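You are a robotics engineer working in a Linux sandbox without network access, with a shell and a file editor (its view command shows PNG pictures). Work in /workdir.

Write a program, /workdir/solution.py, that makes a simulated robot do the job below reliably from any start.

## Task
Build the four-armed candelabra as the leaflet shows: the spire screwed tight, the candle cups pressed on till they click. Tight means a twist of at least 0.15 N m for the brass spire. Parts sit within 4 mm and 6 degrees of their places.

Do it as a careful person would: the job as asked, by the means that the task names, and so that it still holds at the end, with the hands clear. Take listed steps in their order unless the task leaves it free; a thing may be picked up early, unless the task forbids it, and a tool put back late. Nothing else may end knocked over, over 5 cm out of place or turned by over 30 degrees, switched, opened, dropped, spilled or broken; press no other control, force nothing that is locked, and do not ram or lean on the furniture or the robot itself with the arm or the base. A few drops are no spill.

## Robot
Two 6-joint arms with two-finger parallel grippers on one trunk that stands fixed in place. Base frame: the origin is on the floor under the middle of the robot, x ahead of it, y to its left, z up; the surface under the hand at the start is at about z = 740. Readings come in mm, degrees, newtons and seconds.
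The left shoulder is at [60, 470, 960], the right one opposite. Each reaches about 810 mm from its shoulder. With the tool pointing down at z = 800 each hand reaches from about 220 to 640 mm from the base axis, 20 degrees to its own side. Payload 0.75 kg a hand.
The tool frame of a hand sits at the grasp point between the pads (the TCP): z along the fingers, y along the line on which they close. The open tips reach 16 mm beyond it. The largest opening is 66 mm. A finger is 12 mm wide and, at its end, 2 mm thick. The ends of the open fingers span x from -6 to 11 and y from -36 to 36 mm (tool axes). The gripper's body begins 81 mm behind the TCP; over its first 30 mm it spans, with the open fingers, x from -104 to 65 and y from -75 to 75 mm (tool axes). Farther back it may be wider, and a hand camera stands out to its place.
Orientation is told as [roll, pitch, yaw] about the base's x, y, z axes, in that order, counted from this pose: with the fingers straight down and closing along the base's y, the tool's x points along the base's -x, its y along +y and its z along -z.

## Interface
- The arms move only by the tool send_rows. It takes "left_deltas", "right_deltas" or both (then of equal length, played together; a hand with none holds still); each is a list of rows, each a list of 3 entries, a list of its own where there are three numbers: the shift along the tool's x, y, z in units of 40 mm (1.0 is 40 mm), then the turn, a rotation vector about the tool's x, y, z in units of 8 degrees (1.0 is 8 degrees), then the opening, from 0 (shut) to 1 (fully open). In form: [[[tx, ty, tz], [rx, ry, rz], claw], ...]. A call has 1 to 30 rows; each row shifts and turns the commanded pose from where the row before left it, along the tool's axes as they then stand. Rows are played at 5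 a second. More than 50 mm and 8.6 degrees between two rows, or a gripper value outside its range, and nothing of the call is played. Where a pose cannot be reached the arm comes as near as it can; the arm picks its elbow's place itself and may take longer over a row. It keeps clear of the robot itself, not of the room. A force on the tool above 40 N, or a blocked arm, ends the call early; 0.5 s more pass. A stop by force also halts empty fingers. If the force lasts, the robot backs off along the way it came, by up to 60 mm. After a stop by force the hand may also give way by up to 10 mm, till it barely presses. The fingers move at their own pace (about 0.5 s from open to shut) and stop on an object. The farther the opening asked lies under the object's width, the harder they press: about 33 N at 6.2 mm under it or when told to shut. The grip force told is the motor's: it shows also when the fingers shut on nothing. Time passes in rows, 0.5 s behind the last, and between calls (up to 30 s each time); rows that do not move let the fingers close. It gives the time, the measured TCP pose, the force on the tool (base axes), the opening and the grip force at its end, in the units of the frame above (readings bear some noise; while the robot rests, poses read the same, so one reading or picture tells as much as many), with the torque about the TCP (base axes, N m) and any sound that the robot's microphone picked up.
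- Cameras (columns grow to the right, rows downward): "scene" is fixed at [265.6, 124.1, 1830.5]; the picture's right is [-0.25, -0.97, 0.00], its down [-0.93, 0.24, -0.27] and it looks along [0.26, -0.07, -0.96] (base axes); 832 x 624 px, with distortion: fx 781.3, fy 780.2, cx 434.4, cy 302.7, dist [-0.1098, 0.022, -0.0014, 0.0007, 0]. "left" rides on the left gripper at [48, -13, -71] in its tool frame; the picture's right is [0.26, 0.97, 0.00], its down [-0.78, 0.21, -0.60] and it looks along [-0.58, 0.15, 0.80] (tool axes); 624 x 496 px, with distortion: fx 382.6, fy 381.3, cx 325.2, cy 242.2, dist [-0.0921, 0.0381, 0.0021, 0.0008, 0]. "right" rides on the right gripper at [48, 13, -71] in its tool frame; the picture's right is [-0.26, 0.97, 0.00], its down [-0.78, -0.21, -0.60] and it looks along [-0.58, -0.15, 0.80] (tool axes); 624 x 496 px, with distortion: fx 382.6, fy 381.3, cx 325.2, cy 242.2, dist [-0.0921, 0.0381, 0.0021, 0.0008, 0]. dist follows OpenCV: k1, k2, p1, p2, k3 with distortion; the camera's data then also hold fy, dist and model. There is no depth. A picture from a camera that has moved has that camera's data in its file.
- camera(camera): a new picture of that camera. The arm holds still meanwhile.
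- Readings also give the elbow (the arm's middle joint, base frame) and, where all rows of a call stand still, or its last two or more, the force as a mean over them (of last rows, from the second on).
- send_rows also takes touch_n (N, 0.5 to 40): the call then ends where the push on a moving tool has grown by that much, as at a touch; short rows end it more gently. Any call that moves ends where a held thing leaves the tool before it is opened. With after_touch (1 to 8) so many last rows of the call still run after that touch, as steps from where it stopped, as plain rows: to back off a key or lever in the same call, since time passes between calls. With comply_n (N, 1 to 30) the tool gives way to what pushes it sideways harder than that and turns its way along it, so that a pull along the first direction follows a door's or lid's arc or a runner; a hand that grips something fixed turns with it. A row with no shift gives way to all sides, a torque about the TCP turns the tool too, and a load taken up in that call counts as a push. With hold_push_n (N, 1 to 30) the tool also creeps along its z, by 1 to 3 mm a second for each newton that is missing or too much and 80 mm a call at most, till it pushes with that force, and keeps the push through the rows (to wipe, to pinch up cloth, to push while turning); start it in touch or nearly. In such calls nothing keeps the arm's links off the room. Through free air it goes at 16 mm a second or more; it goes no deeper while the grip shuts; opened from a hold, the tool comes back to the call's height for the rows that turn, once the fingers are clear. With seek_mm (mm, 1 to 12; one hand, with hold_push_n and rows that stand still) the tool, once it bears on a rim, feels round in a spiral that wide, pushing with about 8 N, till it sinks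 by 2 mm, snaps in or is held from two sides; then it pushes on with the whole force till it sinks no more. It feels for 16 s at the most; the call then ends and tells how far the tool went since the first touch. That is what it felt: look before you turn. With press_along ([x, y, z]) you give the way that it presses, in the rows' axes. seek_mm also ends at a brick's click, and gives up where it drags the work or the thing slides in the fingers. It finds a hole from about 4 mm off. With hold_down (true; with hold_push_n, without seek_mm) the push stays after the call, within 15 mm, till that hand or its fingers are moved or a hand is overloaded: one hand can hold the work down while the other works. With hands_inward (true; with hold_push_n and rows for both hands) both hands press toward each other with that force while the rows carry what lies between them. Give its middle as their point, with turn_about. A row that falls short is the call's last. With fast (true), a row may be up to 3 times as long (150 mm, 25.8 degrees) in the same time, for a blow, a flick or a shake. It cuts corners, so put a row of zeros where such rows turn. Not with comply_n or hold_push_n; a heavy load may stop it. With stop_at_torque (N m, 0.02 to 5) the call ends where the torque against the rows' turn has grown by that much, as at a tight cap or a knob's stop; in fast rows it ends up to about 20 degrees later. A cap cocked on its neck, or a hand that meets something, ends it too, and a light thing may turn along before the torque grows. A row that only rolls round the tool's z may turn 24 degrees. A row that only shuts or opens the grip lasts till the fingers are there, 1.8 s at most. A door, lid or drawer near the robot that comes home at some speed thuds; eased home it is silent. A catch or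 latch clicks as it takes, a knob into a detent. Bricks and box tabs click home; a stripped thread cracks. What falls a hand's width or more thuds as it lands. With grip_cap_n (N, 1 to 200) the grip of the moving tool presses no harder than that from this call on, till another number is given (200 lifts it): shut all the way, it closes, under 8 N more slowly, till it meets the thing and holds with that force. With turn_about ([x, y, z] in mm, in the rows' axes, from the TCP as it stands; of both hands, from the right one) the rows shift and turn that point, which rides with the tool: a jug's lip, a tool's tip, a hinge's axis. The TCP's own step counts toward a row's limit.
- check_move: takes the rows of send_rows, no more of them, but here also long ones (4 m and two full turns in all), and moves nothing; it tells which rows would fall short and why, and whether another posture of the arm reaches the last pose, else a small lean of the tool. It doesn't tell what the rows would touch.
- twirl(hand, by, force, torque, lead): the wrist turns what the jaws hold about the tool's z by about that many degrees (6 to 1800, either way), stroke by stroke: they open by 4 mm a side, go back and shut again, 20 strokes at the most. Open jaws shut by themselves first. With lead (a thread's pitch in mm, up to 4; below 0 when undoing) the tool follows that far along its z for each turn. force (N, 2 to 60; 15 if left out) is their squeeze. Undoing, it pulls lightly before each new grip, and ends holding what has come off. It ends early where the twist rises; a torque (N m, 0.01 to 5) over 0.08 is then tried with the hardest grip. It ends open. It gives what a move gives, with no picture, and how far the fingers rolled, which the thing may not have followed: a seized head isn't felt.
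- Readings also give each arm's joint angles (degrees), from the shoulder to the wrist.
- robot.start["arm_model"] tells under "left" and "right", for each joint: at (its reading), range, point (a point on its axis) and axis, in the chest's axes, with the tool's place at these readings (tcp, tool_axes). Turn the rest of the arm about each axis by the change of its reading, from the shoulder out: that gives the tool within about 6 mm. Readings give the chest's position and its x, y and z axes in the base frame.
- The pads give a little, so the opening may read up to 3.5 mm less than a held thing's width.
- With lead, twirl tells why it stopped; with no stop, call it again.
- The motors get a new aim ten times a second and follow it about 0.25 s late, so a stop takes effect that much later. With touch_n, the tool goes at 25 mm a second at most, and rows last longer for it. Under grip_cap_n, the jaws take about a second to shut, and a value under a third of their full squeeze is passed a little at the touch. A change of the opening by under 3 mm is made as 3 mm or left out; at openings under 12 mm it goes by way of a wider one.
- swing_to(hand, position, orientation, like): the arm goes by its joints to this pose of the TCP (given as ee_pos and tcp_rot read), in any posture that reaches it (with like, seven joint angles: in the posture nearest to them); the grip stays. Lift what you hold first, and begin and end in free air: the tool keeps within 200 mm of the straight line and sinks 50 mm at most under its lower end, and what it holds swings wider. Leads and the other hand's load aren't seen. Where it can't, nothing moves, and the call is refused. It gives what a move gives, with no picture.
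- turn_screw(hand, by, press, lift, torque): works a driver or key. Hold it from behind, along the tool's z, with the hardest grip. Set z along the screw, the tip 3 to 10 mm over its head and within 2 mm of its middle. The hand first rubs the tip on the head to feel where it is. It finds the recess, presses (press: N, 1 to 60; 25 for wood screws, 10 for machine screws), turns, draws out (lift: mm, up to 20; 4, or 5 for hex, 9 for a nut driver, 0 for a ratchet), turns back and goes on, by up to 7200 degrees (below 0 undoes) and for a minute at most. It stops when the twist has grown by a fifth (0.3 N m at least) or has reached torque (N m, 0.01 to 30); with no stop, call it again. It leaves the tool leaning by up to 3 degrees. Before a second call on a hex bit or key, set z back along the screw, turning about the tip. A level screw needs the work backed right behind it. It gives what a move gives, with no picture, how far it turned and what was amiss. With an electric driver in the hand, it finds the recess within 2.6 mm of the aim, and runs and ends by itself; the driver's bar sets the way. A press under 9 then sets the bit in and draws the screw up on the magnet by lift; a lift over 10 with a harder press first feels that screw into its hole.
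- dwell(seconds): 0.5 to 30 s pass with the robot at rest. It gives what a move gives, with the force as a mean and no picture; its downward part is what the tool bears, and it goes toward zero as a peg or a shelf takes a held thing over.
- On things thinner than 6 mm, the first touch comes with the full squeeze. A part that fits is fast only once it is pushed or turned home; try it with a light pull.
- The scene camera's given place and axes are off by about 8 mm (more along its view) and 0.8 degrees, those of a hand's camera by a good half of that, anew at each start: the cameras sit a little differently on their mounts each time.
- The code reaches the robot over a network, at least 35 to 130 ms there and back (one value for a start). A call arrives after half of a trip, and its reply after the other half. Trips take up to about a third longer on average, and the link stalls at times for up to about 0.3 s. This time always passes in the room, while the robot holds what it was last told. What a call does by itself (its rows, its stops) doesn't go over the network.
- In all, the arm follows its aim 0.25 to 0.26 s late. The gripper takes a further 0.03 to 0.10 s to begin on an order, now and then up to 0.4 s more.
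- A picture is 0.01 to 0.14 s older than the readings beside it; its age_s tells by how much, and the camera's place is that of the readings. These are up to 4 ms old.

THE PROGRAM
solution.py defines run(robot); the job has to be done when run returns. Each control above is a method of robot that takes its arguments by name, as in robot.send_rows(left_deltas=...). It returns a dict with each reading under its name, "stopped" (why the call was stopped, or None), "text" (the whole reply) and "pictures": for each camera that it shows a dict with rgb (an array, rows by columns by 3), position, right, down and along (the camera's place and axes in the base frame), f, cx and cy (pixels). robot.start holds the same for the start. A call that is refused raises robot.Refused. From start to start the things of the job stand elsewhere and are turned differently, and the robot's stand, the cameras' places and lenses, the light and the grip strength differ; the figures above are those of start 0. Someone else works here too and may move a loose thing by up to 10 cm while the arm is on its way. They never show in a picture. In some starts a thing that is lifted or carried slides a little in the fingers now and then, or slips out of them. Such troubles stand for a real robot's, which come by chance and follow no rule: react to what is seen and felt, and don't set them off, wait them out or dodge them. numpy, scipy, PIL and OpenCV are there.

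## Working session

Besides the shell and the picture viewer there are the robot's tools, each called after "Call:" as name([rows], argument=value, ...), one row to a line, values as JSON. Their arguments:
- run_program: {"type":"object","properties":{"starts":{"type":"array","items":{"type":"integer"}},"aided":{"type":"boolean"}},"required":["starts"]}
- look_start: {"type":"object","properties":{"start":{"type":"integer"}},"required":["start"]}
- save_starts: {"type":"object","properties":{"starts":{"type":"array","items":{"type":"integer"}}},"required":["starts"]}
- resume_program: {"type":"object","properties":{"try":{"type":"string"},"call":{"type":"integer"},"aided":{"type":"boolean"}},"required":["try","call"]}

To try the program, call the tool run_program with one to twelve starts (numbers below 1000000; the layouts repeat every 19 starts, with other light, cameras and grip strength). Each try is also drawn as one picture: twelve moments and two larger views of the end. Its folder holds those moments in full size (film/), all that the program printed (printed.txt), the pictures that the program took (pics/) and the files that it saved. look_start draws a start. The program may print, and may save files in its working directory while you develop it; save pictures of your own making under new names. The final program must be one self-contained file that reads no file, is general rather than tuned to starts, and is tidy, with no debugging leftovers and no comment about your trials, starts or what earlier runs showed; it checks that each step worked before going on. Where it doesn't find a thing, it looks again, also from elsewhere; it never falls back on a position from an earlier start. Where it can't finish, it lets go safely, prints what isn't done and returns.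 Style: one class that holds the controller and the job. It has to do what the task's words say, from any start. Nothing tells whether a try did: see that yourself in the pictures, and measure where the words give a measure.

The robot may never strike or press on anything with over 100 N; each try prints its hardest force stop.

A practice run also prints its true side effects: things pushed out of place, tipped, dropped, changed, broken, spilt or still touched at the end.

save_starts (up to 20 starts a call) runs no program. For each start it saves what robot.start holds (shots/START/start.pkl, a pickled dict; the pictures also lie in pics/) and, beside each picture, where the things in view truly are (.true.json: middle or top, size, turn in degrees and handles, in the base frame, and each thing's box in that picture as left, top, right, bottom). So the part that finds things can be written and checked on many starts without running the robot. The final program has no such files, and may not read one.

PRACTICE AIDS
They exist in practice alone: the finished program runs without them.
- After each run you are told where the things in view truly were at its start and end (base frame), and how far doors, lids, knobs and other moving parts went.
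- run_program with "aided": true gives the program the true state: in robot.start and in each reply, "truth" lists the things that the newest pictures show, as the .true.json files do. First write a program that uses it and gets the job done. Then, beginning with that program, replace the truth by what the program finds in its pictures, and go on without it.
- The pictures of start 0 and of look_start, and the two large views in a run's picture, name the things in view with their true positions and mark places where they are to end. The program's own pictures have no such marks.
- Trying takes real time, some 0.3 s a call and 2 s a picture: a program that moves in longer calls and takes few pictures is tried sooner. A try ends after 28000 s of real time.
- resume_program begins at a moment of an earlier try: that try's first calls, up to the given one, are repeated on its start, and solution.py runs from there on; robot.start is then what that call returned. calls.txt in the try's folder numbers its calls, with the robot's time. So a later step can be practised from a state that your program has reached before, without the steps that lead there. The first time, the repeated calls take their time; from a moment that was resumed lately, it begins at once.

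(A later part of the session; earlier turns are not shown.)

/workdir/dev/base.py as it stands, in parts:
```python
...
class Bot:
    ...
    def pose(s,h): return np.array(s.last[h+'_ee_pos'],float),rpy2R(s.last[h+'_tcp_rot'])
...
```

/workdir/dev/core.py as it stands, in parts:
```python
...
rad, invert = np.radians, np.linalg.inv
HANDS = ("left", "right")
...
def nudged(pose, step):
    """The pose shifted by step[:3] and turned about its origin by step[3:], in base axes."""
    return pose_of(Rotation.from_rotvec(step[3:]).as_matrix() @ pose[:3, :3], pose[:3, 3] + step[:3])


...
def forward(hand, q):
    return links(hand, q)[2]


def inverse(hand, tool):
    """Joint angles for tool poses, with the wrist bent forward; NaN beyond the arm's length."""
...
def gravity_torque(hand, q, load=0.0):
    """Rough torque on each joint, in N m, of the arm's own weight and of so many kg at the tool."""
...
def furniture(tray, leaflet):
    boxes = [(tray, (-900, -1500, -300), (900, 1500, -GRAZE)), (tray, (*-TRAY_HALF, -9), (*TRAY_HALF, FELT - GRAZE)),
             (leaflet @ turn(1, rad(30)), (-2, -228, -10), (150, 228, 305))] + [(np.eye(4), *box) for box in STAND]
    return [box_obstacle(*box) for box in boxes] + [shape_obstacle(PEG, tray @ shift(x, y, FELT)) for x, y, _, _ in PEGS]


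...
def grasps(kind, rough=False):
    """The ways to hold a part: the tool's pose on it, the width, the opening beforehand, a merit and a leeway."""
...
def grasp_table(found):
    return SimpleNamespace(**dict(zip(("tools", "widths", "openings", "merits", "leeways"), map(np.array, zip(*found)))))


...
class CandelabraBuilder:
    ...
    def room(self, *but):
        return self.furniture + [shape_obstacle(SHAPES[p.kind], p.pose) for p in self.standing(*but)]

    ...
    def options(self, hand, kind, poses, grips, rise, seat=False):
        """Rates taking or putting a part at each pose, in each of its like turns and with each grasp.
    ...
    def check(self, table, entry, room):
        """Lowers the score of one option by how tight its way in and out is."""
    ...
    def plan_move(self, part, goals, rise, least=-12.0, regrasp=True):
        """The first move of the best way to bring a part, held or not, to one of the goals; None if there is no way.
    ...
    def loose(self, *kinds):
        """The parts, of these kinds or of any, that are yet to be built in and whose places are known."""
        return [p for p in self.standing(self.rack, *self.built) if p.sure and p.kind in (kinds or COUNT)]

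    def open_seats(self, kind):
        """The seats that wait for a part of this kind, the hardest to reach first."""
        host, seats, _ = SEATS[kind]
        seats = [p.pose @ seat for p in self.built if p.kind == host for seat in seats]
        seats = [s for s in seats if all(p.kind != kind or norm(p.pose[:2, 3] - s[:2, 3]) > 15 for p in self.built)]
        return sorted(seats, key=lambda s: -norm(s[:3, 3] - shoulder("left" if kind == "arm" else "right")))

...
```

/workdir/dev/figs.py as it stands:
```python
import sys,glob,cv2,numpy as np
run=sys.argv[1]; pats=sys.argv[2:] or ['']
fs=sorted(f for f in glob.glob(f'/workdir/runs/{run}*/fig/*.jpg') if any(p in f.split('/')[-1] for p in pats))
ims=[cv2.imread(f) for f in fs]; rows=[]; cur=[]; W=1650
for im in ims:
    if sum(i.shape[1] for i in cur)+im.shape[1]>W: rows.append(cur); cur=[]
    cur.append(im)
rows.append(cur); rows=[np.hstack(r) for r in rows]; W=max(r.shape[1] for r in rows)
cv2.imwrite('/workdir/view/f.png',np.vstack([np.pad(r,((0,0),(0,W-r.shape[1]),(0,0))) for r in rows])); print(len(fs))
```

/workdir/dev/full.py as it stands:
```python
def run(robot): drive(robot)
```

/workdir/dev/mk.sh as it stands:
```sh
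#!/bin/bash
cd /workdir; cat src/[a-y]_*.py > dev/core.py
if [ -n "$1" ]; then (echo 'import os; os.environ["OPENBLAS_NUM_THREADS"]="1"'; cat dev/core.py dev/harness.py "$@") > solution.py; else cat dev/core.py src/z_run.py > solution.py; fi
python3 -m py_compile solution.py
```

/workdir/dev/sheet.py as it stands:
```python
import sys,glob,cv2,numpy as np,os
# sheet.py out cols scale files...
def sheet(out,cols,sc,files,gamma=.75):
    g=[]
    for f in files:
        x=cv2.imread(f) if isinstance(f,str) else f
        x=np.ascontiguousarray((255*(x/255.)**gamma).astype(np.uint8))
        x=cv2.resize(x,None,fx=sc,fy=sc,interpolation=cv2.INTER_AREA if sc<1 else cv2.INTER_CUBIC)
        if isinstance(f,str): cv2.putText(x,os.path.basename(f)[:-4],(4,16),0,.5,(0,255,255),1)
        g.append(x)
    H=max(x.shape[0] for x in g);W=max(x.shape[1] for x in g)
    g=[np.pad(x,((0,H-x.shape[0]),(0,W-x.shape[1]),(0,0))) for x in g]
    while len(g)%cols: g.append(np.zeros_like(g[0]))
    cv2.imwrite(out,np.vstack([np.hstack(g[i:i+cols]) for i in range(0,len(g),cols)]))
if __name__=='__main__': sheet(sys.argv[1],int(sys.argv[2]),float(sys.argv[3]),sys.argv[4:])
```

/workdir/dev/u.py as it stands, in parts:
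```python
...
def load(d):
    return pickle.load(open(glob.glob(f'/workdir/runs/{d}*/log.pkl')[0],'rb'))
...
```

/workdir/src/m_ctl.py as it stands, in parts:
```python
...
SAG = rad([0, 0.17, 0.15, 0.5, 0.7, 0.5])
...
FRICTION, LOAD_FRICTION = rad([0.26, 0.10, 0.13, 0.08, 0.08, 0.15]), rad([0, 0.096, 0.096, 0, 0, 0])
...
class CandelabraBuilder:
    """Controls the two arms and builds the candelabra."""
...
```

```bash
cd /workdir; awk -F'[][]' '$2>=440 && $2<=620' runs/029_start4/log.txt | grep -vE "work sup" | cut -c1-250 | sed 's/  */ /g' | head -70
```

```text
[441] held arm gap 14.3 moved 2.1 sup 0.24/291 max 0.27 [-0.5 0.2 1.4][ 1. 1.2 -0.1]
[441] sight seat 0.23/339 [-0. 0. 0.2][ 0.3 -0. -0.1] held 0.28/441 [-0.3 0.3 0.4][0.5 0.4 0.1] at [-3.7 3.1 26.3]
[446] held arm gap 14.2 moved 0.7 sup 0.28/291 max 0.28 [-0. -0. -0.][ 0.5 -0.2 0. ]
[446] sight seat 0.23/338 [-0. -0. 0.1][ 0.2 -0.1 -0. ] held 0.28/436 [-0.1 0. 0.2][ 0.1 0.4 -0.2] at [-1. 0.2 24.5]
[452] slide 22.0 [-1.3 0.1 26.2] [ 0.2 0.1 17.4] [0.4 0. 8.5] [ 0.1 -0.2 -0.2]
[452] let go gap 14.2
[457] SEATED arm 1.3 sup 0.30/275 [ 0.4 -0. -1.3][-0.1 2.3 -0.2]
[457] take arm [440. 434. 745.] left tilt 12 70 w 16.2 score 0.2 seat t=819
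[462] refit arm [0.87, 0.87, 0.86] [ 0.4 0.1 -0.5][-0.2 -0.3 -0.1] low 1.7
[466] gripped 15.5
[468] held arm gap 15.3 moved 2.1 sup 0.35/143 max 0.35 [ 0.7 0.3 -0.1][ 0.9 -1. 1.2]
[473] held arm gap 15.1 moved 0.6 sup 0.29/285 max 0.29 [ 0.3 0.1 -0.1][-0.1 -0.8 -0. ]
[473] sight seat 0.20/249 [0.2 0.1 0.1][-0.2 0. -0.1] held 0.31/429 [ 0.1 -0. -0.2][0.2 0. 0.1] at [ 0.1 3.5 31.8]
[478] held arm gap 15.1 moved 0.7 sup 0.28/288 max 0.28 [-0.1 0.1 -0.1][0.4 0.9 0.1]
[478] sight seat 0.20/249 [0.1 0. 0.1][-0. 0.3 -0.1] held 0.28/433 [-0.1 0. -0. ][ 0.1 0.3 -0.1] at [-0.3 2.5 27.6]
[490] slide 22.0 [-1.5 -1.1 26.8] [-3.3 -0.3 22.7] [-1.4 0.2 21.3] [-1.2 1.4 20.9] [-1.2 1.9 20.9] [-3.5 2.5 21.8] [-4.6 -0.6 21.7] [-3.9 2.7 21.8] [ 1.2 1.1 20.4] [ 1.8 3.3 21.3]
[494] held arm gap 14.9 moved 2.1 sup 0.34/313 max 0.34 [-0.5 0.1 0.6][-1.5 0.4 0.6]
[494] sight seat 0.22/253 [-0.6 0.5 0.1][ 0.1 -0. 0.1] held 0.31/471 [-0.1 0.1 0.1][ 0. 0.4 -0. ] at [ 0.1 3.4 40. ]
[499] held arm gap 14.9 moved 0.7 sup 0.31/314 max 0.32 [0.1 0.1 0.6][-0.1 0.3 0.4]
[499] sight seat 0.22/272 [-0.5 0.7 0.1][-0. 0.3 0.2] held 0.33/477 [0.1 0.1 0.3][0.1 0.2 0.4] at [ 0.9 0.7 28. ]
[511] slide 22.0 [-0.5 -0.2 28.3] [-4.3 0.3 23.6] [-3.6 0.5 22.8] [-3.2 2.3 22.1] [-4.1 1.4 22.5] [-2.8 2.2 22.9] [-4.6 -0.3 23.1] [-4. 2.7 23.4] [ 0.3 2.6 23.3] [-1.6 2.9 22.9]
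[512] TROUBLE the arm does not go on | advance install put_on
[512] set down [520. 269. 781.] 71
[516] held arm gap 13.9 moved 5.4 sup 0.33/316 max 0.33 [-1.5 -0.2 -0.8][ 0.7 8. -1.8]
[516] sight seat 0.28/342 [0.8 0.1 1.6][ 0.3 -0.3 0. ] held 0.35/472 [-0.1 -0.1 -0.3][ 0.2 0.4 -0.3] at [ 4.2 -9.3 31.3]
[521] held arm gap 13.9 moved 0.7 sup 0.32/314 max 0.32 [-0.1 -0. 0.1][ 0.2 -0.3 -0.4]
[521] sight seat 0.27/287 [ 0.7 -0.1 1.3][0.4 0. 0. ] held 0.33/474 [ 0.1 -0.2 -0.2][0.1 0.4 0.2] at [ 0.6 1.1 25.9]
[528] slide 22.0 [-0. -0.3 26.7] [-1. -0.7 18.7] [-1. -0.8 10.5] [-1.3 -0.8 1.7] [-1.8 -1.2 -3.3]
[528] let go gap 13.9
[531] take arm [520. 270. 780.] left tilt 1 0 w 15.5 score 1.1 seat t=942
[536] refit arm [0.61, 0.59, 0.76] [-1.6 -0.4 -0.9][-0.3 -3.5 -0.3] low 12.7
[538] refit arm [0.62, 0.62, 0.83] [-0. 0.4 -0.1][-0.1 0.2 0.2] low 12.6
[542] gripped 14.4
[544] held arm gap 14.4 moved 4.0 sup 0.33/56 max 0.33 [-0.2 0. -1. ][0.5 3.7 0. ]
[548] held arm gap 14.4 moved 1.6 sup 0.33/223 max 0.35 [-0.7 -0.1 1.3][-0.6 -0. -1. ]
[548] sight seat 0.22/285 [ 0.4 -0.3 0. ][0.4 0.4 0.3] held 0.35/325 [-0.1 0. 0.3][-0.2 -0. 0. ] at [-1. 1.2 29.4]
[554] slide 22.0 [ 0.5 0.2 27.6] [ 0.7 0.5 13.7] [1.4 1. 5. ] [1.1 2.7 0.8]
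[554] let go gap 14.0
[559] SEATED arm 1.7 sup 0.31/270 [ 0.4 0.8 -1.7][ 0.6 -0.9 0.3]
[559] take arm [ 362. -140. 744.] right tilt 14 14 w 14.8 score 0.5 seat t=989
[565] refit arm [0.92, 0.9, 0.98] [ 0.7 0.1 -0.8][-0.4 2. 0.2] low 3.0
[567] refit arm [0.9, 0.89, 1.0] [-0.1 -0.1 0.2][-0.1 -0.2 -0. ] low 3.2
[571] gripped 13.8
[573] held arm gap 13.8 moved 1.5 sup 0.35/138 max 0.37 [ 1.3 0.2 -0.7][ 0.6 -1.2 0.1]
[573] set down [ 301. -318. 743.] 24
[575] held arm gap 13.8 moved 1.0 sup 0.34/141 max 0.34 [ 0.4 0.1 -0.6][0.1 0.6 0.3]
[577] let go gap 13.9
[580] take arm [ 302. -317. 743.] right tilt 20 20 w 16.0 score -0.1 seat t=1025
[584] refit arm [0.77, 0.77, 0.83] [ 1.4 -0.6 2.1][-7.4 -5.2 2.4] low 2.0
[586] refit arm [0.82, 0.82, 0.93] [-0.2 -0. 0.1][-0.1 0. -0. ] low 2.0
[590] gripped 16.3
[592] held arm gap 16.0 moved 1.3 sup 0.36/132 max 0.36 [ 0.1 0.2 -0.8][-0.9 0.8 -1. ]
[592] set down [ 333. -339. 743.] 19
[594] held arm gap 16.0 moved 1.1 sup 0.33/132 max 0.33 [ 0.2 -0.1 -0.5][-0.4 -1.1 -0.2]
[596] let go gap 15.9
[599] take arm [ 333. -339. 743.] right tilt 20 20 w 16.0 score 0.0 seat t=1054
[603] refit arm [0.8, 0.82, 0.86] [-1.4 -0.4 2.5][ 0.6 -8.8 1.1] low 2.3
[605] refit arm [0.8, 0.8, 0.87] [-0.1 0. 0.1][ 0.1 -0.3 0. ] low 2.2
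[609] gripped 15.9
[611] held arm gap 15.9 moved 1.0 sup 0.35/142 max 0.36 [-0.8 0.1 0.1][-0.2 -0.5 0.8]
[611] set down [ 361. -328. 743.] 30
[613] held arm gap 15.8 moved 0.8 sup 0.32/143 max 0.32 [ 0.3 -0.1 -0.3][-0.7 0.1 -0.5]
[615] let go gap 15.8
[618] take arm [ 359. -330. 743.] right tilt 21 21 w 16.0 score 0.0 seat t=1079
```

```bash
cd /workdir/dev; cat u.py; cat > c1.py <<'E'
from u import *
L=load(sys.argv[1]); h={'l':'left','r':'right'}[sys.argv[2]]
prev=None
for n,c,a,r,arms in L['calls']:
    q,cmd=arms[h]
    if prev is not None and np.abs(q-prev).max()>rad(25):
        tq=gravity_torque(h,q); print(n,np.degrees(q).round(),np.degrees(q-cmd-SAG*tq),[l[:150] for l in r['text'].split('\n') if not l.startswith(('left_','right_','chest','time','right joints','left joints'))][:2])
    prev=q
E
python3 c1.py 029_start9 l | awk 'NR%3==0' | head -60
```

```text
import os; os.environ["OPENBLAS_NUM_THREADS"]="1"
import sys,pickle,time,json,glob; sys.path.insert(0,'/workdir/dev')
from core import *
from sheet import sheet
np.set_printoptions(precision=1, suppress=True, linewidth=200)
def load(d):
    return pickle.load(open(glob.glob(f'/workdir/runs/{d}*/log.pkl')[0],'rb'))
def bgr(v): return np.ascontiguousarray(v.rgb[...,::-1])
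def builder(L):
    b=CandelabraBuilder.__new__(CandelabraBuilder); b.arms=L['arms']; b.scene_errors=L['scene']; b.casts={c:colour_cast([v for v in L['views'][:19] if v.camera==c]) for c in ('scene',)+HANDS}; return b
def oldviews(run,b):
    out={}
    for f in sorted(glob.glob(f'/workdir/runs/{run}/pics/*.png')):
        j=json.load(open(f[:-4]+'.json')); cam=f[:-4].split('_')[-1]
        if cam=='scene': continue
        told=told_camera_pose(j); T=told@invert(b.arms[cam].mount)
        qs=[inverse(cam,T,s) for s in (1,-1)]
        v=SimpleNamespace(camera=cam,rgb=cv2.imread(f)[...,::-1].copy(),lens=np.array([[j['f'],0,j['cx']],[0,j['fy'],j['cy']],[0,0,1.]]),dist=np.array(j['dist'],float),told=told,motors={cam:qs[0],OTHER[cam]:PARK},gaps={h:66 for h in HANDS},maps=None,qs=qs)
        out[int(os.path.basename(f)[:3])]=b.locate(v)
    return out
def ortho(v,frame,xr,yr,sc=8,grid=5):
    """picture resampled on the frame's x-z plane"""
    xs=np.arange(xr[0],xr[1],1/sc); zs=np.arange(yr[1],yr[0],-1/sc)
    X,Z=np.meshgrid(xs,zs); p,_=project(v,carry(frame,np.c_[X.ravel(),0*X.ravel(),Z.ravel()]))
    im=cv2.remap(bgr(v),p.reshape(X.shape+(2,)).astype(np.float32),None,cv2.INTER_CUBIC); o=im.copy()
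    for x in range(int(np.ceil(xr[0]/grid))*grid,int(xr[1]),grid):
        i=int((x-xr[0])*sc); o[:,i]=(255,0,0) if x%10 else (0,0,255)
        if x%10==0: cv2.putText(im,str(x),(i-8,12),0,.4,(0,0,0),1); cv2.putText(o,str(x),(i-8,12),0,.4,(0,0,0),1)
    for z in range(int(np.ceil(yr[0]/grid))*grid+grid,int(yr[1]),grid):
        i=int((yr[1]-z)*sc); o[i]=(255,0,0) if z%10 else (0,0,255)
        if z%10==0: cv2.putText(im,str(z),(0,i),0,.4,(0,0,0),1); cv2.putText(o,str(z),(0,i),0,.4,(0,0,0),1)
    return cv2.addWeighted(im,.65,o,.35,0)
def ray(v,px):
    return unit(np.c_[undistort(v,px),np.ones(len(px))]@v.pose[:3,:3].T)
def onplane(v,px,z):
    r=ray(v,np.array(px,float)); e=v.pose[:3,3]; return e+r*((np.asarray(z)-e[2])/r[:,2])[:,None]
def loadb(d):
    L=load(d); b=builder(L)
    for v in L['views']: v.maps=[]; b.locate(v)
    return L,b
def overlay(v,items,size=300,pad=1.15,cover=None,whole=False):
    """items: (shape,pose); crop round the first"""
    sh,T=items[0]; c,d=project(v,carry(T,sh.middle[None])); r=sh.reach*v.lens[0,0]/d[0]*pad if not isinstance(pad,tuple) else 0
    if isinstance(pad,tuple): c,d=project(v,carry(T,np.array([pad[:3]],float))); r=pad[3]*v.lens[0,0]/d[0]
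    s=size/2/r; M=np.array([[s,0,size/2-s*c[0,0]],[0,s,size/2-s*c[0,1]]]); sz=(size,size)
    if whole: s=whole; M=np.array([[s,0,(s-1)/2],[0,s,(s-1)/2]],float); sz=(int(v.rgb.shape[1]*s),int(v.rgb.shape[0]*s))
    im=cv2.warpAffine(bgr(v),M,sz,flags=cv2.INTER_CUBIC)
    for sh,T in items:
        P,A,O=outline(sh,carry(invert(T),v.pose[None,:3,3])[0],int(max(150,size*.9)) if not isinstance(pad,tuple) else 5000); P=carry(T,P); ok=in_sight(v,P,cover)
        for p,o in zip(project(v,P[ok])[0]@M[:,:2].T+M[:,2],O[ok]): cv2.circle(im,(int(p[0]*16),int(p[1]*16)),14,(0,0,255) if o else (255,0,255),-1,cv2.LINE_AA,4)
    return im
def seen_share(v,sh,T): return in_sight(v,carry(T,sh.cloud[::7,:3])).mean()
KIND={'candelabra foot':'foot','baluster stem':'stem','four-way hub':'hub','copper knop':'knop','brass spire':'spire','scroll arm':'arm','drip pan':'pan','candle cup':'cup'}
def surv(n):
    L=pickle.load(open(f'/workdir/surv/{n}.pkl','rb')); b=builder(L)
    for v in L['views']: v.maps=[]; b.locate(v)
    T=[]
    for v in L['views']:
        for t in (v.truth or []):
            if not any(norm(np.subtract(t['centre'],o['centre']))<5 for o in T): T.append(t)
    L['truth']=T
    return L,b
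9 [ 10.  41.  40.  42.  83. 101.] [-0.2 -1.4  1.9  0.  -0.8  0.1] []
17 [  76.   18.   84.  -64.   77. -117.] [-0.2  0.9 -0.2  0.3 -0.1  0.6] []
42 [  68.   45.   66.  -56.   55. -116.] [-0.  -6.  -2.9  5.   4.  -8.5] []
59 [17. 27. 95. -6. 40. 14.] [ 0.2 -0.7  0.4  0.2  0.1 -0.4] []
91 [  36.   59.   42.  -28.   75. -158.] [-0.2 -0.6  0.1  0.3 -0.   0.4] []
123 [ 46.  55.  55. -33.  56.  68.] [-0.3 -0.6  0.1  0.2 -0.1 -0.4] []
155 [  13.   57.   60.   61.   60. -114.] [-0.  -0.8 -0.1 -0.6  0.   0.7] []
171 [   5.   29.  109.   32.   65. -156.] [-0.3  0.6  0.4 -0.   0.   0.5] []
183 [59. 33. 61.  4. 81.  5.] [-0.2 -0.6  0.4 -0.   0.1 -0.3] []
235 [ 55.  24. 110.   3.  44.  32.] [-0.4  0.7 -0.3  0.1  0.2  0.2] []
276 [  58.   31.   68.    7.   73. -160.] [ 0.8 -1.   0.1  0.2  0.7  0.3] []
294 [ 57.  24.  53.   8.  90. -11.] [ -2.5 -14.2   2.1   5.7  -0.4  13.2] []
301 [ 56.  31.  38.  13.  94. 139.] [-0.3  0.9  0.   0.3  0.3 -0.5] []
316 [ -9.   8.  90.  67.  38. 110.] [-0.2 -0.5  0.3 -0.1 -0.  -0.1] []
322 [ 34.  43.  28. -18.  80. -88.] [ 0.3 -0.1 -1.  -0.1  0.6  0.1] []
345 [  42.   57.   68.   21.  106. -158.] [-0.3 -0.8  0.3 -0.2  0.2  0.3] []
362 [  30.   45.   96.   51.   77. -140.] [ 0.2 -0.8  0.3 -0.2  0.1  0.7] []
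368 [ 47.  26. 108.  26.  51.  63.] [-0.2  0.8 -0.7 -0.3  0.5 -0.1] []
384 [  6.  25. 120.  42.  55.  44.] [ 0.4 -0.6 -0.4 -0.5  0.1  0.8] []
405 [ 56.  23. 109.   3.  45.  32.] [-0.3 -0.5 -0.9  0.1  0.6 -0.5] []
429 [ 58.  31.  68.   6.  73. 159.] [-0.1  0.4 -0.7  0.   0.3 -0.5] []
447 [  59.   37.   59.    3.   82. -159.] [-0.   0.5 -0.5  0.1  0.3  0.6] []
461 [ 59.  37.  59.   3.  82. 159.] [-0.1  0.5 -0.9  0.   0.5 -0.6] []
477 [  59.   37.   60.    3.   82. -160.] [-0.   0.6 -0.6  0.   0.7 -0. ] []
491 [ 59.  37.  59.   3.  83. 159.] [-0.1  0.4 -0.7  0.1  0.8 -0.8] []
526 [ 59.  36.  60.   3.  82. 160.] [-0.   0.3 -0.2  0.   0.3  0.3] []
572 [64. 43. 53.  4. 62. 10.] [-0.2  1.7 -1.  -0.4  0.7  0.9] []
599 [ 39.  39.  68.  43.  61. -76.] [-0.2 -1.1  1.8 -0.2 -0.6 -0.3] []
636 [ 34.  28.  99. -26.  65. -49.] [ 0.2  0.4  1.4 -0.  -0.   1. ] []
663 [65. 26. 80. 12. 71. 97.] [-0.1 -0.5  0.9  0.1 -0.4  1. ] []
690 [ 6. 45. 66. 43. 67. 85.] [-0.1 -4.   2.3 -0.5 -1.2 -0.4] []
727 [ 49.  38.  67. -22.  85. 105.] [-0.1 -0.8  0.9  0.2  0.4  0.4] []
740 [ 31.  50.  54. -11.  85. 115.] [-0.2 -1.8  2.5 -0.2 -0.5  0.5] []
764 [43. 25. 84. -5. 71. 99.] [-13.8  -2.6   3.4   2.1  -8.4 -21.8] []
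777 [ 20.  -5. 102.  14.  91.  18.] [ 0.1  1.4 -0.9  0.6  0.4  0.6] []
783 [  8.  42.  40.  46.  82. 105.] [-0.5 -0.9  1.8  0.3 -0.9  0.2] []
791 [ -1. -20. 100.   3.  79.   6.] [ 0.6  0.9 -0.4 -0.2  0.5  1.1] []
819 [ 52.  14. 107. -28.  43. -96.] [ -3.5   5.3   0.6 -20.9  -1.6  48.8] []
850 [-17. -19. 132.  81.  59.  73.] [ 0.9  0.5  0.1 -0.4 -1.3  0.7] []
856 [41. 23. 73. 26. 39. 64.] [-0.7  1.9 -1.8 -0.   0.4  1.3] []
879 [49. 30. 92.  3. 56. 41.] [-0.3  0.2 -1.1  1.   1.3  0.2] []
890 [   1.   36.  113.  128.   46. -150.] [ 0.5 -0.4  1.5  1.3 -0.4 -0.1] []
913 [ 13.  41.  68.   7.  64. 110.] [  0.5   2.5  -2.9  -0.8   3.4 -56. ] []
925 [ 55.  22.  86.  -3.  71. -74.] [-0.6  2.1 -2.4  1.1  1.4  0.8] []
1002 [-17. -19. 132.  80.  58.  74.] [ 1.2  0.3 -0.1 -0.7 -1.5  1.3] []
1008 [42. 23. 72. 25. 39. 65.] [-0.6  2.4 -2.6 -0.4  1.   2. ] []
1031 [  15.   46.   69.   38.   74. -125.] [-0.3 -0.4  0.6  0.1 -0.1  1.3] []
1042 [ 47.  10. 107.  12.  45. 165.] [-0.5  0.6 -1.6  0.5  1.1  0.9] []
1062 [ -9.   8.  91.  66.  37. 110.] [-0.1 -0.5  1.1 -1.1 -0.8  1.2] []
1068 [ 33.  46.  22. -18.  83. -89.] [-0.2  3.5 -7.   0.8  3.9 -0.1] []
1089 [ 13.  31. 129.  92.  52. -79.] [ 0.7 -0.3  0.1  1.1 -0.1  1.1] []
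1107 [ 64.  35. 108. -45.  67. 136.] [ -1.4  -0.9  -3.1   4.1   2.6 -15. ] []
1149 [  48.   29.  102.  -66.   50. -163.] [-2.1 -6.4 -3.3 14.3  3.3 -7.9] []
1161 [ 29.  28.  96. -15.  66. -47.] [-0.1  0.3 -1.   1.1  1.1  0.1] []
```

```bash
cd /workdir/dev; cat > c2.py <<'E'
from u import *
from scipy.optimize import least_squares
for run in ('029_start3','029_start4','029_start9','029_start12'):
  L=load(run)
  for h in HANDS:
    segs=[[None,[]]]; prev=None; pq=None
    for n,c,a,r,arms in L['calls']:
        q,cmd=arms[h]
        if r['stopped'] and h in r['stopped']: segs.append([(n,q,r['stopped'],pq,cmd),[]])
        elif pq is not None and np.abs(q-pq).min()>rad(1.5) and np.abs(q-cmd).max()<rad(5) and q[2]>rad(45) and q[4]>rad(30):
            tq=gravity_torque(h,q); f=FRICTION+LOAD_FRICTION*np.abs(tq)
            segs[-1][1].append((q-SAG*tq+np.sign(q-pq)*f,cmd,n))
        pq=q
    for s,data in segs:
        if len(data)<6: 
            if s: print(run,h,s[0],s[2][:100],len(data))
            continue
        T0=forward(h,data[0][1] if s is None else s[1]); want=np.array([d[0] for d in data]); Tc=forward(h,np.array([d[1] for d in data]))
        def res(x): return np.degrees(inverse(h,nudged(T0,x*[1,1,1,.01,.01,.01])@invert(T0)@Tc)-want).ravel()
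        o=least_squares(lambda x:np.nan_to_num(res(x)),np.zeros(6),loss='soft_l1',f_scale=.2)
        print(run,h,s and (s[0],s[2][:100]),len(data),'X',o.x[:3],o.x[3:]*.573,'rms',np.median(np.abs(res(o.x*0))).round(2),np.median(np.abs(res(o.x))).round(2))
        if s:
            mine=s[1]-SAG*gravity_torque(h,s[1]); true=inverse(h,nudged(T0,o.x*[1,1,1,.01,.01,.01])@invert(T0)@forward(h,mine))
            print('      true-q',np.degrees(true-s[1]),'mine-q',np.degrees(mine-s[1]),'prevq-q',np.degrees(s[3]-s[1]),'oldcmd-q',np.degrees(s[4]-s[1]))
E
python3 c2.py
```

```text
029_start3 left None 31 X [ 0.6 -0.8 -0.8] [ 0.2  0.2 -0.1] rms 0.18 0.15
029_start3 left (593, 'stopped in row 12 (left hand): the held thing left the tool; the commanded pose is now the measured ') 44 X [-0.4  0.5 -4. ] [0.1 0.5 0.2] rms 0.23 0.12
      true-q [-0.  -0.9 -0.4  0.2 -0.   0.1] mine-q [ 0.  -1.3 -0.4  0.2  0.2 -0. ] prevq-q [ 19.5  12.6 -35.1 -83.3   6.6  72.8] oldcmd-q [ -4.5   2.4   6.8  21.2   1.7 -20.3]
029_start3 left (1126, 'stopped in row 5 (right hand): the held thing left the tool; the commanded pose is now the measured ') 33 X [ 2.8 -3.6 -6.2] [0.1 1.  0.1] rms 0.45 0.14
      true-q [ 1.   0.5 -0.4 -0.5 -0.3  1.1] mine-q [ 0.  -0.5 -0.6  0.  -0.2 -0. ] prevq-q [-0.  0.  0.  0. -0. -0.] oldcmd-q [-1.1 -1.2 -0.6  0.6 -0.2 -1.3]
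029_start3 right None 33 X [ 0.4 -0.4 -0.2] [-0.3  0.2 -0. ] rms 0.19 0.13
029_start3 right (408, 'stopped in row 30 (right hand): the torque grew by the amount asked; the commanded pose is now the m') 35 X [-3.3  1.5 -3.1] [-0.2  0.4  0.8] rms 0.49 0.16
      true-q [ 0.3 -1.1 -0.5  0.2  0.1 -0.5] mine-q [ 0.  -1.4 -0.5 -0.   0.  -0. ] prevq-q [  -0.1   -0.1    0.    -0.1   -0.  -308.8] oldcmd-q [ 0.  -1.7 -0.4 -0.2 -0.  11.4]
029_start3 right (1126, 'stopped in row 5 (right hand): the held thing left the tool; the commanded pose is now the measured ') 59 X [-1.1 -0.7 -6.6] [-0.1  0.4 -0.1] rms 0.26 0.15
      true-q [-0.  -1.1 -0.4 -0.2 -0.5  0.3] mine-q [ 0.  -1.6 -0.5 -0.1 -0.3  0. ] prevq-q [ 0.   3.6 -0.8 -3.  -3.   3. ] oldcmd-q [-0.7 -4.2  0.5  0.  -0.  -0. ]
029_start4 left None 26 X [-0.4  1.  -1.3] [0.2 0.1 0. ] rms 0.23 0.18
029_start4 left 299 stopped in row 5 (left hand): the torque grew by the amount asked; the commanded pose is now the mea 0
029_start4 left (322, 'stopped in row 3 (left hand): the torque grew by the amount asked; the commanded pose is now the mea') 10 X [0.7 0.6 0.2] [ 0.1 -0.1  1. ] rms 0.73 0.22
      true-q [-0.1 -1.4 -0.4 -0.1 -0.1  1. ] mine-q [ 0.  -1.3 -0.5  0.   0.   0. ] prevq-q [-0.  -0.   0.1 -0.2  0.1 20.3] oldcmd-q [   0.    -1.2   -0.6   -0.    -0.1 -286. ]
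029_start4 right None 67 X [ 0.4 -1.8 -0.9] [-0.4  0.2 -0.1] rms 0.26 0.16
029_start9 left None 44 X [ 0.6 -0.   0.5] [ 0.1 -0.  -0.1] rms 0.18 0.14
029_start9 left (498, 'stopped in row 21 (left hand): the torque grew by the amount asked; the commanded pose is now the me') 20 X [-0.5  1.2 -3. ] [0.5 0.3 0.8] rms 0.56 0.14
      true-q [ 0.  -1.1 -0.4 -0.   0.2  0.8] mine-q [ 0.  -1.4 -0.5  0.  -0.  -0. ] prevq-q [  0.1   0.1  -0.3   0.3  -0.2 208.2] oldcmd-q [   0.2   -1.7   -0.1    0.1   -0.7 -111. ]
029_start9 left (775, 'stopped in row 14 (left hand): the held thing left the tool; the commanded pose is now the measured ') 40 X [-2.  -0.8 -5. ] [-0.1  1.1  0.9] rms 0.61 0.16
      true-q [ 0.1 -0.6 -0.8  0.1  0.4  1.1] mine-q [ 0.  -1.2 -0.4  0.  -0.2  0. ] prevq-q [  1.6  30.  -82.   10.9  63.4 103.2] oldcmd-q [-13.7 -22.5  28.9  51.9  -3.7 224.4]
029_start9 right None 81 X [ 0.4  1.4 -3. ] [-0.2  0.5  0.8] rms 0.32 0.4
029_start12 left None 69 X [-0.7 -0.7 -0.1] [0.3 0.3 0. ] rms 0.24 0.15
029_start12 left (519, 'stopped in row 16 (left hand): the force on the tool passed its limit at 40 N (the readings are from') 304 X [-1.   0.7 -0.7] [ 0.6 -1.1 -1.3] rms 1.4 0.17
      true-q [ 0.  -1.3  0.2 -0.3 -0.6 -1.4] mine-q [ 0.  -0.8 -0.4  0.   0.2  0. ] prevq-q [ 30.4 -18.    8.4 -24.2  -0.7 -61.8] oldcmd-q [-35.2  15.2  -8.6  15.   -1.6  45.7]
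029_start12 right None 403 X [-0.8  1.5 -2. ] [-0.4  0.3  0.1] rms 0.33 0.23
```

```bash
cd /workdir; bash dev/mk.sh dev/full.py; cd dev; cat > st.py <<'E'
from u import *
def state(run,call):
    b=CandelabraBuilder.__new__(CandelabraBuilder); b.__dict__.update(pickle.load(open(glob.glob(f'/workdir/runs/{run}*/state_{call}.pkl')[0],'rb')))
    b.furniture=furniture(b.tray,b.leaflet); b.chance=np.random.default_rng(0); b.reply={h+'_finger_gap':(a.width if a.held else a.opening) for h,a in b.arms.items()}
    return b
def tilt(T): return round(float(np.degrees(np.arccos(-T[2,2]))))
E
cat > c3.py <<'E'
from st import *
b=state('029_start4',559)
print([(p.kind,p.pose[:3,3].round()) for p in b.built]); print(np.degrees(np.arctan2(b.built[2].pose[1,0],b.built[2].pose[0,0])))
print([s[:3,3] for s in b.open_seats('arm')])
part=b.loose('arm')[0]; g=grasp_table(grasps('arm')); print(len(g.tools))
goals=np.array(b.open_seats('arm')[:1]); room=b.room(part)
for h in HANDS:
    t=b.options(h,'arm',goals,g,34,True); idx=np.argwhere(t.score>-np.inf)
    for e in idx: b.check(t,tuple(e),room)
    ok=np.argwhere(t.score>-np.inf); print(h,len(idx),len(ok))
    for e in sorted(ok,key=lambda e:-t.score[tuple(e)]-g.merits[e[2]])[:12]:
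        T=g.tools[e[2]]; print('  ',T[:3,3],T[:3,2].round(2),T[:3,1].round(2),t.score[tuple(e)].round(1),g.merits[e[2]].round(1))
t=time.time(); m=b.plan_move(part,goals,34,-30); print(m and (m.score,m.hand,m.goal,m.end[:3,3]),time.time()-t)
E
python3 c3.py
```

```text
[('foot', array([328.,  16., 736.])), ('stem', array([327.,  14., 768.])), ('hub', array([328.,  16., 837.])), ('knop', array([328.,  16., 876.])), ('spire', array([329.,  16., 913.])), ('arm', array([329., -14., 864.])), ('arm', array([357.,  15., 863.])), ('arm', array([299.,  18., 862.]))]
-1.4422847122265758
[array([328.7,  44.6, 863.5])]
3584
left 1791 934
   [69.4 -1.5 20. ] [ 0.  0. -1.] [ 0.5 -0.9  0. ] -0.0 0.7
   [69.4 -1.5 20. ] [-0. -0. -1.] [ 0.5 -0.9  0. ] -0.0 0.7
   [69.4 -1.5 23. ] [ 0.  0. -1.] [ 0.5 -0.9  0. ] -0.0 0.7
   [69.4 -1.5 23. ] [-0. -0. -1.] [ 0.5 -0.9  0. ] -0.0 0.7
   [69.4 -1.5 26. ] [-0. -0. -1.] [ 0.5 -0.9  0. ] -0.0 0.7
   [69.4 -1.5 26. ] [ 0.  0. -1.] [ 0.5 -0.9  0. ] -0.0 0.7
   [74.8 -2.8 19.4] [-0.1  0.1 -1. ] [0.7 0.7 0. ] -0.0 0.7
   [70.6  1.4 20.4] [-0.1  0.1 -1. ] [-0.7 -0.7 -0. ] -0.0 0.7
   [75.2 -3.2 22.3] [-0.1  0.1 -1. ] [0.7 0.7 0. ] -0.0 0.7
   [71.   1.  23.4] [-0.1  0.1 -1. ] [-0.7 -0.7 -0. ] -0.0 0.7
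   [74.1 -2.1 20. ] [ 0. -0. -1.] [0.7 0.7 0. ] -0.0 0.7
   [74.1 -2.1 20. ] [-0.  0. -1.] [0.7 0.7 0. ] -0.0 0.7
right 871 4
   [70.9  0.6 26.3] [ 0.3 -0.2 -0.9] [ 0.5  0.9 -0. ] -0.4 0.7
   [71.8  0.1 23.5] [ 0.3 -0.2 -0.9] [ 0.5  0.9 -0. ] -0.4 0.7
   [72.7 -0.4 20.7] [ 0.3 -0.2 -0.9] [ 0.5  0.9 -0. ] -0.4 0.7
   [73.8 -1.1 16.9] [ 0.3 -0.2 -0.9] [ 0.5  0.9 -0. ] -0.4 0.5
None 3.6857926845550537
```

```bash
cd /workdir; awk -F'[][]' '$2>=790 && $2<=1140' runs/029_start3/log.txt | grep -vE "work sup|push|sight seat" | cut -c1-170 | sed 's/  */ /g' | head -120; ls dev/*.py | tr '\n' ' '
```

```text
[791] held pan gap 43.5 moved 0.1 sup 0.38/303 max 0.39 [ 0. 0. -0.][0.1 0.1 0. ]
[798] slide 20.8 [-1.1 0.5 29.8] [-1.2 1.9 19.1] [-0.3 1.3 13.7] [-0.2 0.7 8.9] [-0. 0.2 0.4]
[798] let go gap 43.4
[803] SEATED pan 0.2 sup 0.48/702 [ 0. -0.3 -0.2][ 1. -0.4 0. ]
[803] take pan [ 449. -210. 761.] right tilt 20 19 w 46.3 score 0.8 seat t=1386
[808] refit pan [1.04, 1.04, 0.85, 0.99] [ 0.7 0.3 -0.3][-0.1 -0.6 0. ] low 8.9
[812] gripped 44.9
[814] held pan gap 44.9 moved 1.3 sup 0.44/157 max 0.44 [-1.2 0.3 -0.1][-0.1 0.1 0.1]
[818] held pan gap 44.9 moved 0.5 sup 0.42/301 max 0.43 [ 0.2 0.1 -0.4][ 0.1 0.2 -0. ]
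[823] held pan gap 44.9 moved 0.2 sup 0.42/304 max 0.42 [-0.1 -0. 0.2][-0.1 -0.1 0.1]
[828] slide 20.8 [-0.5 -0.3 25. ] [-0.3 -0.5 15. ] [-0.1 -0.8 4. ] [-1. 0.4 -0.6]
[828] let go gap 44.9
[833] SEATED pan 0.5 sup 0.53/357 [ 0.2 0.8 -0.5][ 0.8 -0.3 -0. ]
[833] take pan [ 452. -300. 760.] right tilt 10 9 w 46.3 score 0.9 seat t=1437
[838] refit pan [1.1, 1.1, 0.94, 1.12] [0.9 0.4 0. ][-0.4 -0.2 0. ] low 9.1
[842] gripped 43.2
[844] held pan gap 43.2 moved 3.0 sup 0.52/146 max 0.52 [-1.7 0.1 -2.3][-0.4 0.4 -0.1]
[848] held pan gap 43.2 moved 1.9 sup 0.44/223 max 0.44 [ 0.4 0.2 -1.1][ 0.1 2. -0.2]
[853] held pan gap 43.2 moved 1.4 sup 0.38/240 max 0.40 [-0.4 -0.1 0.6][ 0.1 -2. 0.1]
[858] slide 20.8 [-0. 0. 25.8] [ 1.3 -2.4 14.8] [ 2.4 -2.6 2.6] [ 1.1 -2.5 -1.8]
[858] let go gap 43.2
[863] SEATED pan 0.6 sup 0.45/290 [-0.8 -0.9 -0.6][0.1 0.3 0. ]
[863] take pan [ 535. -208. 760.] right tilt 0 1 w 46.3 score 0.9 seat t=1492
[868] refit pan [1.08, 1.08, 0.87, 1.09] [ 0.5 0.2 -0.2][-0.2 0.1 0. ] low 8.6
[872] gripped 43.6
[874] held pan gap 43.4 moved 1.6 sup 0.52/154 max 0.53 [-0.2 0.2 -1.5][-0.3 0. 0. ]
[878] held pan gap 43.4 moved 0.5 sup 0.42/251 max 0.42 [ 0.1 0.1 -0.3][-0.1 0.5 -0. ]
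[883] held pan gap 43.4 moved 0.2 sup 0.41/256 max 0.41 [-0.1 0. 0.1][ 0.1 -0.1 -0. ]
[888] slide 20.8 [-0.2 0.3 25.6] [ 0.8 -0.6 17.4] [ 0.3 -0.1 8.8] [ 0.2 -0. 0. ]
[888] let go gap 43.4
[893] SEATED pan 0.2 sup 0.44/349 [-0. -0.2 -0.2][-0.7 -0.6 -0. ]
[893] take cup [ 644. -315. 762.] right tilt 52 28 w 29.3 score -0.0 seat t=1551
[899] refit cup [1.08, 1.08, 0.33, 1.21] [ 0.9 0.2 -0.5][-0.1 1. -0.1] low 1.2
[902] gripped 27.6
[904] held cup gap 27.6 moved 1.4 sup 0.36/99 max 0.36 [ 0.9 0.1 -0.6][0.2 0.7 0.1]
[908] held cup gap 27.4 moved 1.1 sup 0.42/341 max 0.43 [ 0. -0. -0.4][ 1.5 -0.4 0.8]
[913] held cup gap 27.4 moved 0.5 sup 0.41/345 max 0.41 [ 0. 0. -0.2][-0. -0.7 -0. ]
[917] slide 10.8 [-0.2 0.1 15.3] [0.4 1. 6.7] [1.2 0.5 3.7]
[928] held cup gap 25.5 moved 11.8 sup 0.20/329 max 0.44 SWITCH 0.44/247 [ 3.7 0.3 -5.1][ 0.4 13.4 -2.7]
[928] TROUBLE the cup has shifted in the fingers | advance install put_on sight sight check_grip
[932] held cup gap 25.5 moved 0.5 sup 0.42/256 max 0.42 [ 0. -0. -0.4][-0.2 -0.6 -0.1]
[937] held cup gap 25.5 moved 0.3 sup 0.41/250 max 0.41 [ 0. 0. -0.2][ 0.1 -0.3 0.1]
[942] held cup gap 25.5 moved 0.5 sup 0.41/253 max 0.42 [ 0.1 0. -0.3][ 0.6 -0. 0.2]
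[949] slide 10.8 [-3. 0.3 12.3] [-0.2 0.5 9.9] [0.2 0.3 9.4] [1.3 0.6 7.8] [2.3 0.6 4.1]
[960] held cup gap 25.6 moved 5.9 sup 0.43/286 max 0.44 [1.8 0. 0.4][0.2 9.1 0.1]
[960] TROUBLE a straight move is out of reach | advance install put_on settle glide glide
[960] set down [ 335. -300. 739.] 6
[962] held cup gap 25.6 moved 0.6 sup 0.28/131 max 0.28 [-0.3 -0.1 0.2][ 0.3 -0.3 -0.2]
[964] let go gap 25.6
[967] take cup [ 333. -302. 739.] right tilt 31 29 w 28.9 score 0.7 seat t=1761
[972] refit cup [1.26, 1.25, 0.2, 1.33] [0.2 0.2 1. ][ 0.7 -0.3 -0. ] low 1.1
[976] gripped 26.8
[978] held cup gap 26.8 moved 1.0 sup 0.37/160 max 0.37 [ 0. 0.2 -0.8][ 0.6 0.1 -0.4]
[982] held cup gap 26.8 moved 0.2 sup 0.37/285 max 0.37 [ 0.2 0. -0.1][ 0.3 0. -0.2]
[987] held cup gap 26.8 moved 0.4 sup 0.32/288 max 0.32 [ 0.2 0.1 -0.4][-0. -0. 0.]
[992] slide 10.8 [ 0.1 0. 17.7] [ 0.3 -1.5 10.4] [-0.5 1.6 6.3]
[1003] held cup gap 25.3 moved 8.6 sup 0.49/273 max 0.49 [-2.9 0.3 -4.6][ -1.4 -10.1 0.5]
[1003] TROUBLE the cup has shifted in the fingers | advance install put_on sight sight check_grip
[1007] held cup gap 25.3 moved 0.2 sup 0.40/273 max 0.40 [ 0. 0.1 -0.1][-0.1 -0.1 -0. ]
[1012] held cup gap 25.3 moved 0.4 sup 0.41/272 max 0.41 [ 0.2 0. -0.3][ 0.3 0.1 -0.1]
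[1017] held cup gap 25.3 moved 0.1 sup 0.35/278 max 0.35 [-0. 0.1 -0.1][ 0.1 -0.1 -0.1]
[1022] slide 10.8 [-0.7 -1.9 11.6] [-0. 0.1 7.7] [0.3 0.5 7.4]
[1024] SOUND snap
[1025] let go gap 25.3
[1030] SEATED cup 0.9 sup 0.38/379 [-0.1 -0.5 0.9][ 0.4 -0.6 0. ]
[1030] take cup [ 685. -337. 750.] right tilt 25 100 w 28.1 score -0.0 seat t=1915
[1036] refit cup [0.97, 0.95, 0.2, 1.12] [ 0.7 0.5 -0.7][0.2 0.7 0.5] low 1.2
[1040] gripped 24.8
[1042] held cup gap 24.8 moved 1.3 sup 0.32/116 max 0.32 [-0.8 0.2 0.7][ 0.1 -0.1 0.8]
[1046] held cup gap 24.9 moved 0.4 sup 0.40/274 max 0.40 [0.1 0. 0.2][-0.1 -0.1 -0.4]
[1051] held cup gap 24.9 moved 0.1 sup 0.39/279 max 0.39 [-0. -0. 0.][-0. -0.1 -0.1]
[1056] slide 10.8 [ 0.2 -0.1 15.6] [1. 0.6 9.6] [0.6 0.5 8.1] [1. 0.1 7.8] [1.2 0.1 7.4]
[1059] SOUND snap
[1060] let go gap 24.8
[1065] SEATED cup 0.4 sup 0.37/262 [0.2 0.5 0.4][-0.9 0.2 0. ]
[1065] take cup [624. -66. 761.] right tilt 43 42 w 24.4 score -1.8 rest t=1998
[1070] refit cup [1.24, 1.23, 0.26, 1.17] [ 0.3 0.5 -0.4][-0. 0.4 -0.7] low 0.7
[1074] gripped 24.6
[1076] held cup gap 24.6 moved 1.7 sup 0.44/116 max 0.44 [-0. 0.2 -1.3][-0.5 0.9 -1.2]
[1076] set down [ 326. -284. 747.] 43
[1078] held cup gap 24.6 moved 0.5 sup 0.40/116 max 0.40 [ 0.4 0.1 -0.2][ 0.1 0.2 -0.1]
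[1080] let go gap 24.6
[1083] take cup [ 326. -286. 747.] right tilt 37 40 w 29.4 score 0.7 seat t=2031
[1087] refit cup [0.2, 1.04, 0.25, 0.92] [-6.4 -2.8 1.4][ 1.5 -1.1 -7.3] low 1.3
[1089] refit cup [0.98, 0.98, 0.27, 0.93] [ 0.1 -0.1 -0. ][ 0. 0. -0.] low 1.2
[1092] gripped 28.1
[1094] held cup gap 28.1 moved 1.5 sup 0.21/161 max 0.23 [ 0.4 0.3 -1.2][-0.8 0. 0.4]
[1099] held cup gap 27.9 moved 0.3 sup 0.36/304 max 0.37 [ 0. 0.1 -0.2][ 0.2 -0.1 -0.2]
[1104] held cup gap 27.9 moved 0.5 sup 0.36/304 max 0.36 [ 0.1 0.2 -0.2][-0.4 0.1 0.2]
[1107] slide 10.8 [-0. -0.4 15.1] [ 0.5 -0.3 8.4] [ 1.3 -1.1 6.8]
[1110] SOUND snap
[1111] let go gap 26.1
[1116] SEATED cup 1.6 sup 0.36/374 [ 0.8 -0.6 1.6][2.1 0.7 0. ]
[1116] take cup [ 670. -124. 749.] right tilt 42 42 w 38.4 score -0.4 seat t=2104
[1121] refit cup [1.31, 1.31, 0.31, 1.5] [ 0.3 0.3 -0.5][0.3 0.2 0.4] low 0.5
[1125] gripped 34.9
[1126] STOP send_rows stopped in row 5 (right hand): the held thing left the tool; the commanded pose is now the measured one
[1126] TROUBLE the cup has slipped out | advance fetch free_up lift moved lose
[1127] SOUND thud
dev/an1.py dev/base.py dev/c1.py dev/c2.py dev/c3.py dev/calall.py dev/calls.py dev/carve.py dev/col.py dev/col2.py dev/core.py dev/design.py dev/ed.py dev/exp1.py dev/exp2.py dev/exp3.py dev/exp4.py dev/exp5.py dev/exp6.py dev/exp7.py dev/exp8.py dev/f1.py dev/f2.py dev/f3.py dev/f4.py dev/f5.py dev/figs.py dev/fitkin.py dev/full.py dev/harness.py dev/k2.py dev/k3.py dev/k4.py dev/k5.py dev/k6.py dev/m1.py dev/mont.py dev/mont2.py dev/p1.py dev/p2.py dev/p3.py dev/p4.py dev/p5.py dev/p6.py dev/p7.py dev/r1.py dev/r2.py dev/s1.py dev/s2.py dev/sfm.py dev/shapefit.py dev/sheet.py dev/show.py dev/st.py dev/t1.py dev/t2.py dev/t3.py dev/top.py dev/u.py 
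```

```bash
cd /workdir; awk -F'[][]' '$2>=913 && $2<=1060' runs/029_start3/log.txt | grep -E "push|SOUND|slide" | cut -c1-170 | sed 's/  */ /g' | head -60; python3 dev/figs.py 029_start3 0913_ 0928_ 0942_ 0987_ 1003_ 1051_ 1121_
```

```text
[917] slide 10.8 [-0.2 0.1 15.3] [0.4 1. 6.7] [1.2 0.5 3.7]
[918] push 6 [325.1 95.9 933.8] [2.04, 5.27, 10.89] 26.2
[919] push 9 [326.3 93.4 930. ] [-2.07, -3.31, 13.68] 25.6
[920] push 12 [326.6 92.6 929.2] [5.0, 8.96, 21.24] 25.6
[921] push 15 [326.8 92.1 928.7] [6.11, 12.2, 25.31] 25.5
[922] push 18 [327. 91.5 928.2] [3.23, 6.54, 26.9] 25.5
[923] push 21 [327.1 91.2 927.8] [1.9, 5.0, 29.47] 25.5
[949] slide 10.8 [-3. 0.3 12.3] [-0.2 0.5 9.9] [0.2 0.3 9.4] [1.3 0.6 7.8] [2.3 0.6 4.1]
[950] push 6 [325.2 94.1 932.5] [-4.52, -7.66, 7.73] 25.3
[951] push 9 [325.1 93.5 931.2] [0.61, 2.03, 13.92] 25.5
[952] push 12 [325. 93.1 930.6] [-2.79, -3.8, 15.72] 25.5
[953] push 15 [324.9 92.8 930.1] [-2.59, -3.73, 19.24] 25.5
[954] push 18 [324.9 92. 929.9] [-7.11, -13.16, 20.77] 25.6
[955] push 21 [324.7 91.8 929.4] [-4.7, -8.17, 24.78] 25.6
[992] slide 10.8 [ 0.1 0. 17.7] [ 0.3 -1.5 10.4] [-0.5 1.6 6.3]
[993] push 6 [324.8 103.7 938.4] [-0.45, 0.16, 8.99] 26.4
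[994] push 9 [323.8 102.4 932.9] [-0.99, -1.13, 11.35] 25.5
[995] push 12 [323.7 102.2 931.7] [2.52, 8.0, 19.81] 25.5
[996] push 15 [323.3 101.3 931.2] [1.1, 3.56, 22.86] 25.5
[997] push 18 [322.8 101.3 930.9] [0.54, 3.21, 23.82] 25.5
[998] push 21 [322.7 101.1 930.6] [0.81, 3.61, 27.74] 25.3
[1022] slide 10.8 [-0.7 -1.9 11.6] [-0. 0.1 7.7] [0.3 0.5 7.4]
[1023] push 6 [325.3 104.5 933.8] [3.61, 10.71, 11.98] 25.3
[1024] SOUND snap
[1024] push 9 [324.8 104.4 929.4] [4.61, 13.69, 16.07] 25.3
[1056] slide 10.8 [ 0.2 -0.1 15.6] [1. 0.6 9.6] [0.6 0.5 8.1] [1. 0.1 7.8] [1.2 0.1 7.4]
[1057] push 6 [427.2 -8.7 932.2] [3.11, 0.92, 8.5] 24.8
[1058] push 9 [427.5 -8.2 930. ] [1.93, -0.77, 12.69] 24.8
[1059] SOUND snap
[1059] push 12 [427.9 -8. 925.4] [3.23, -0.08, 15.09] 24.8
7
```

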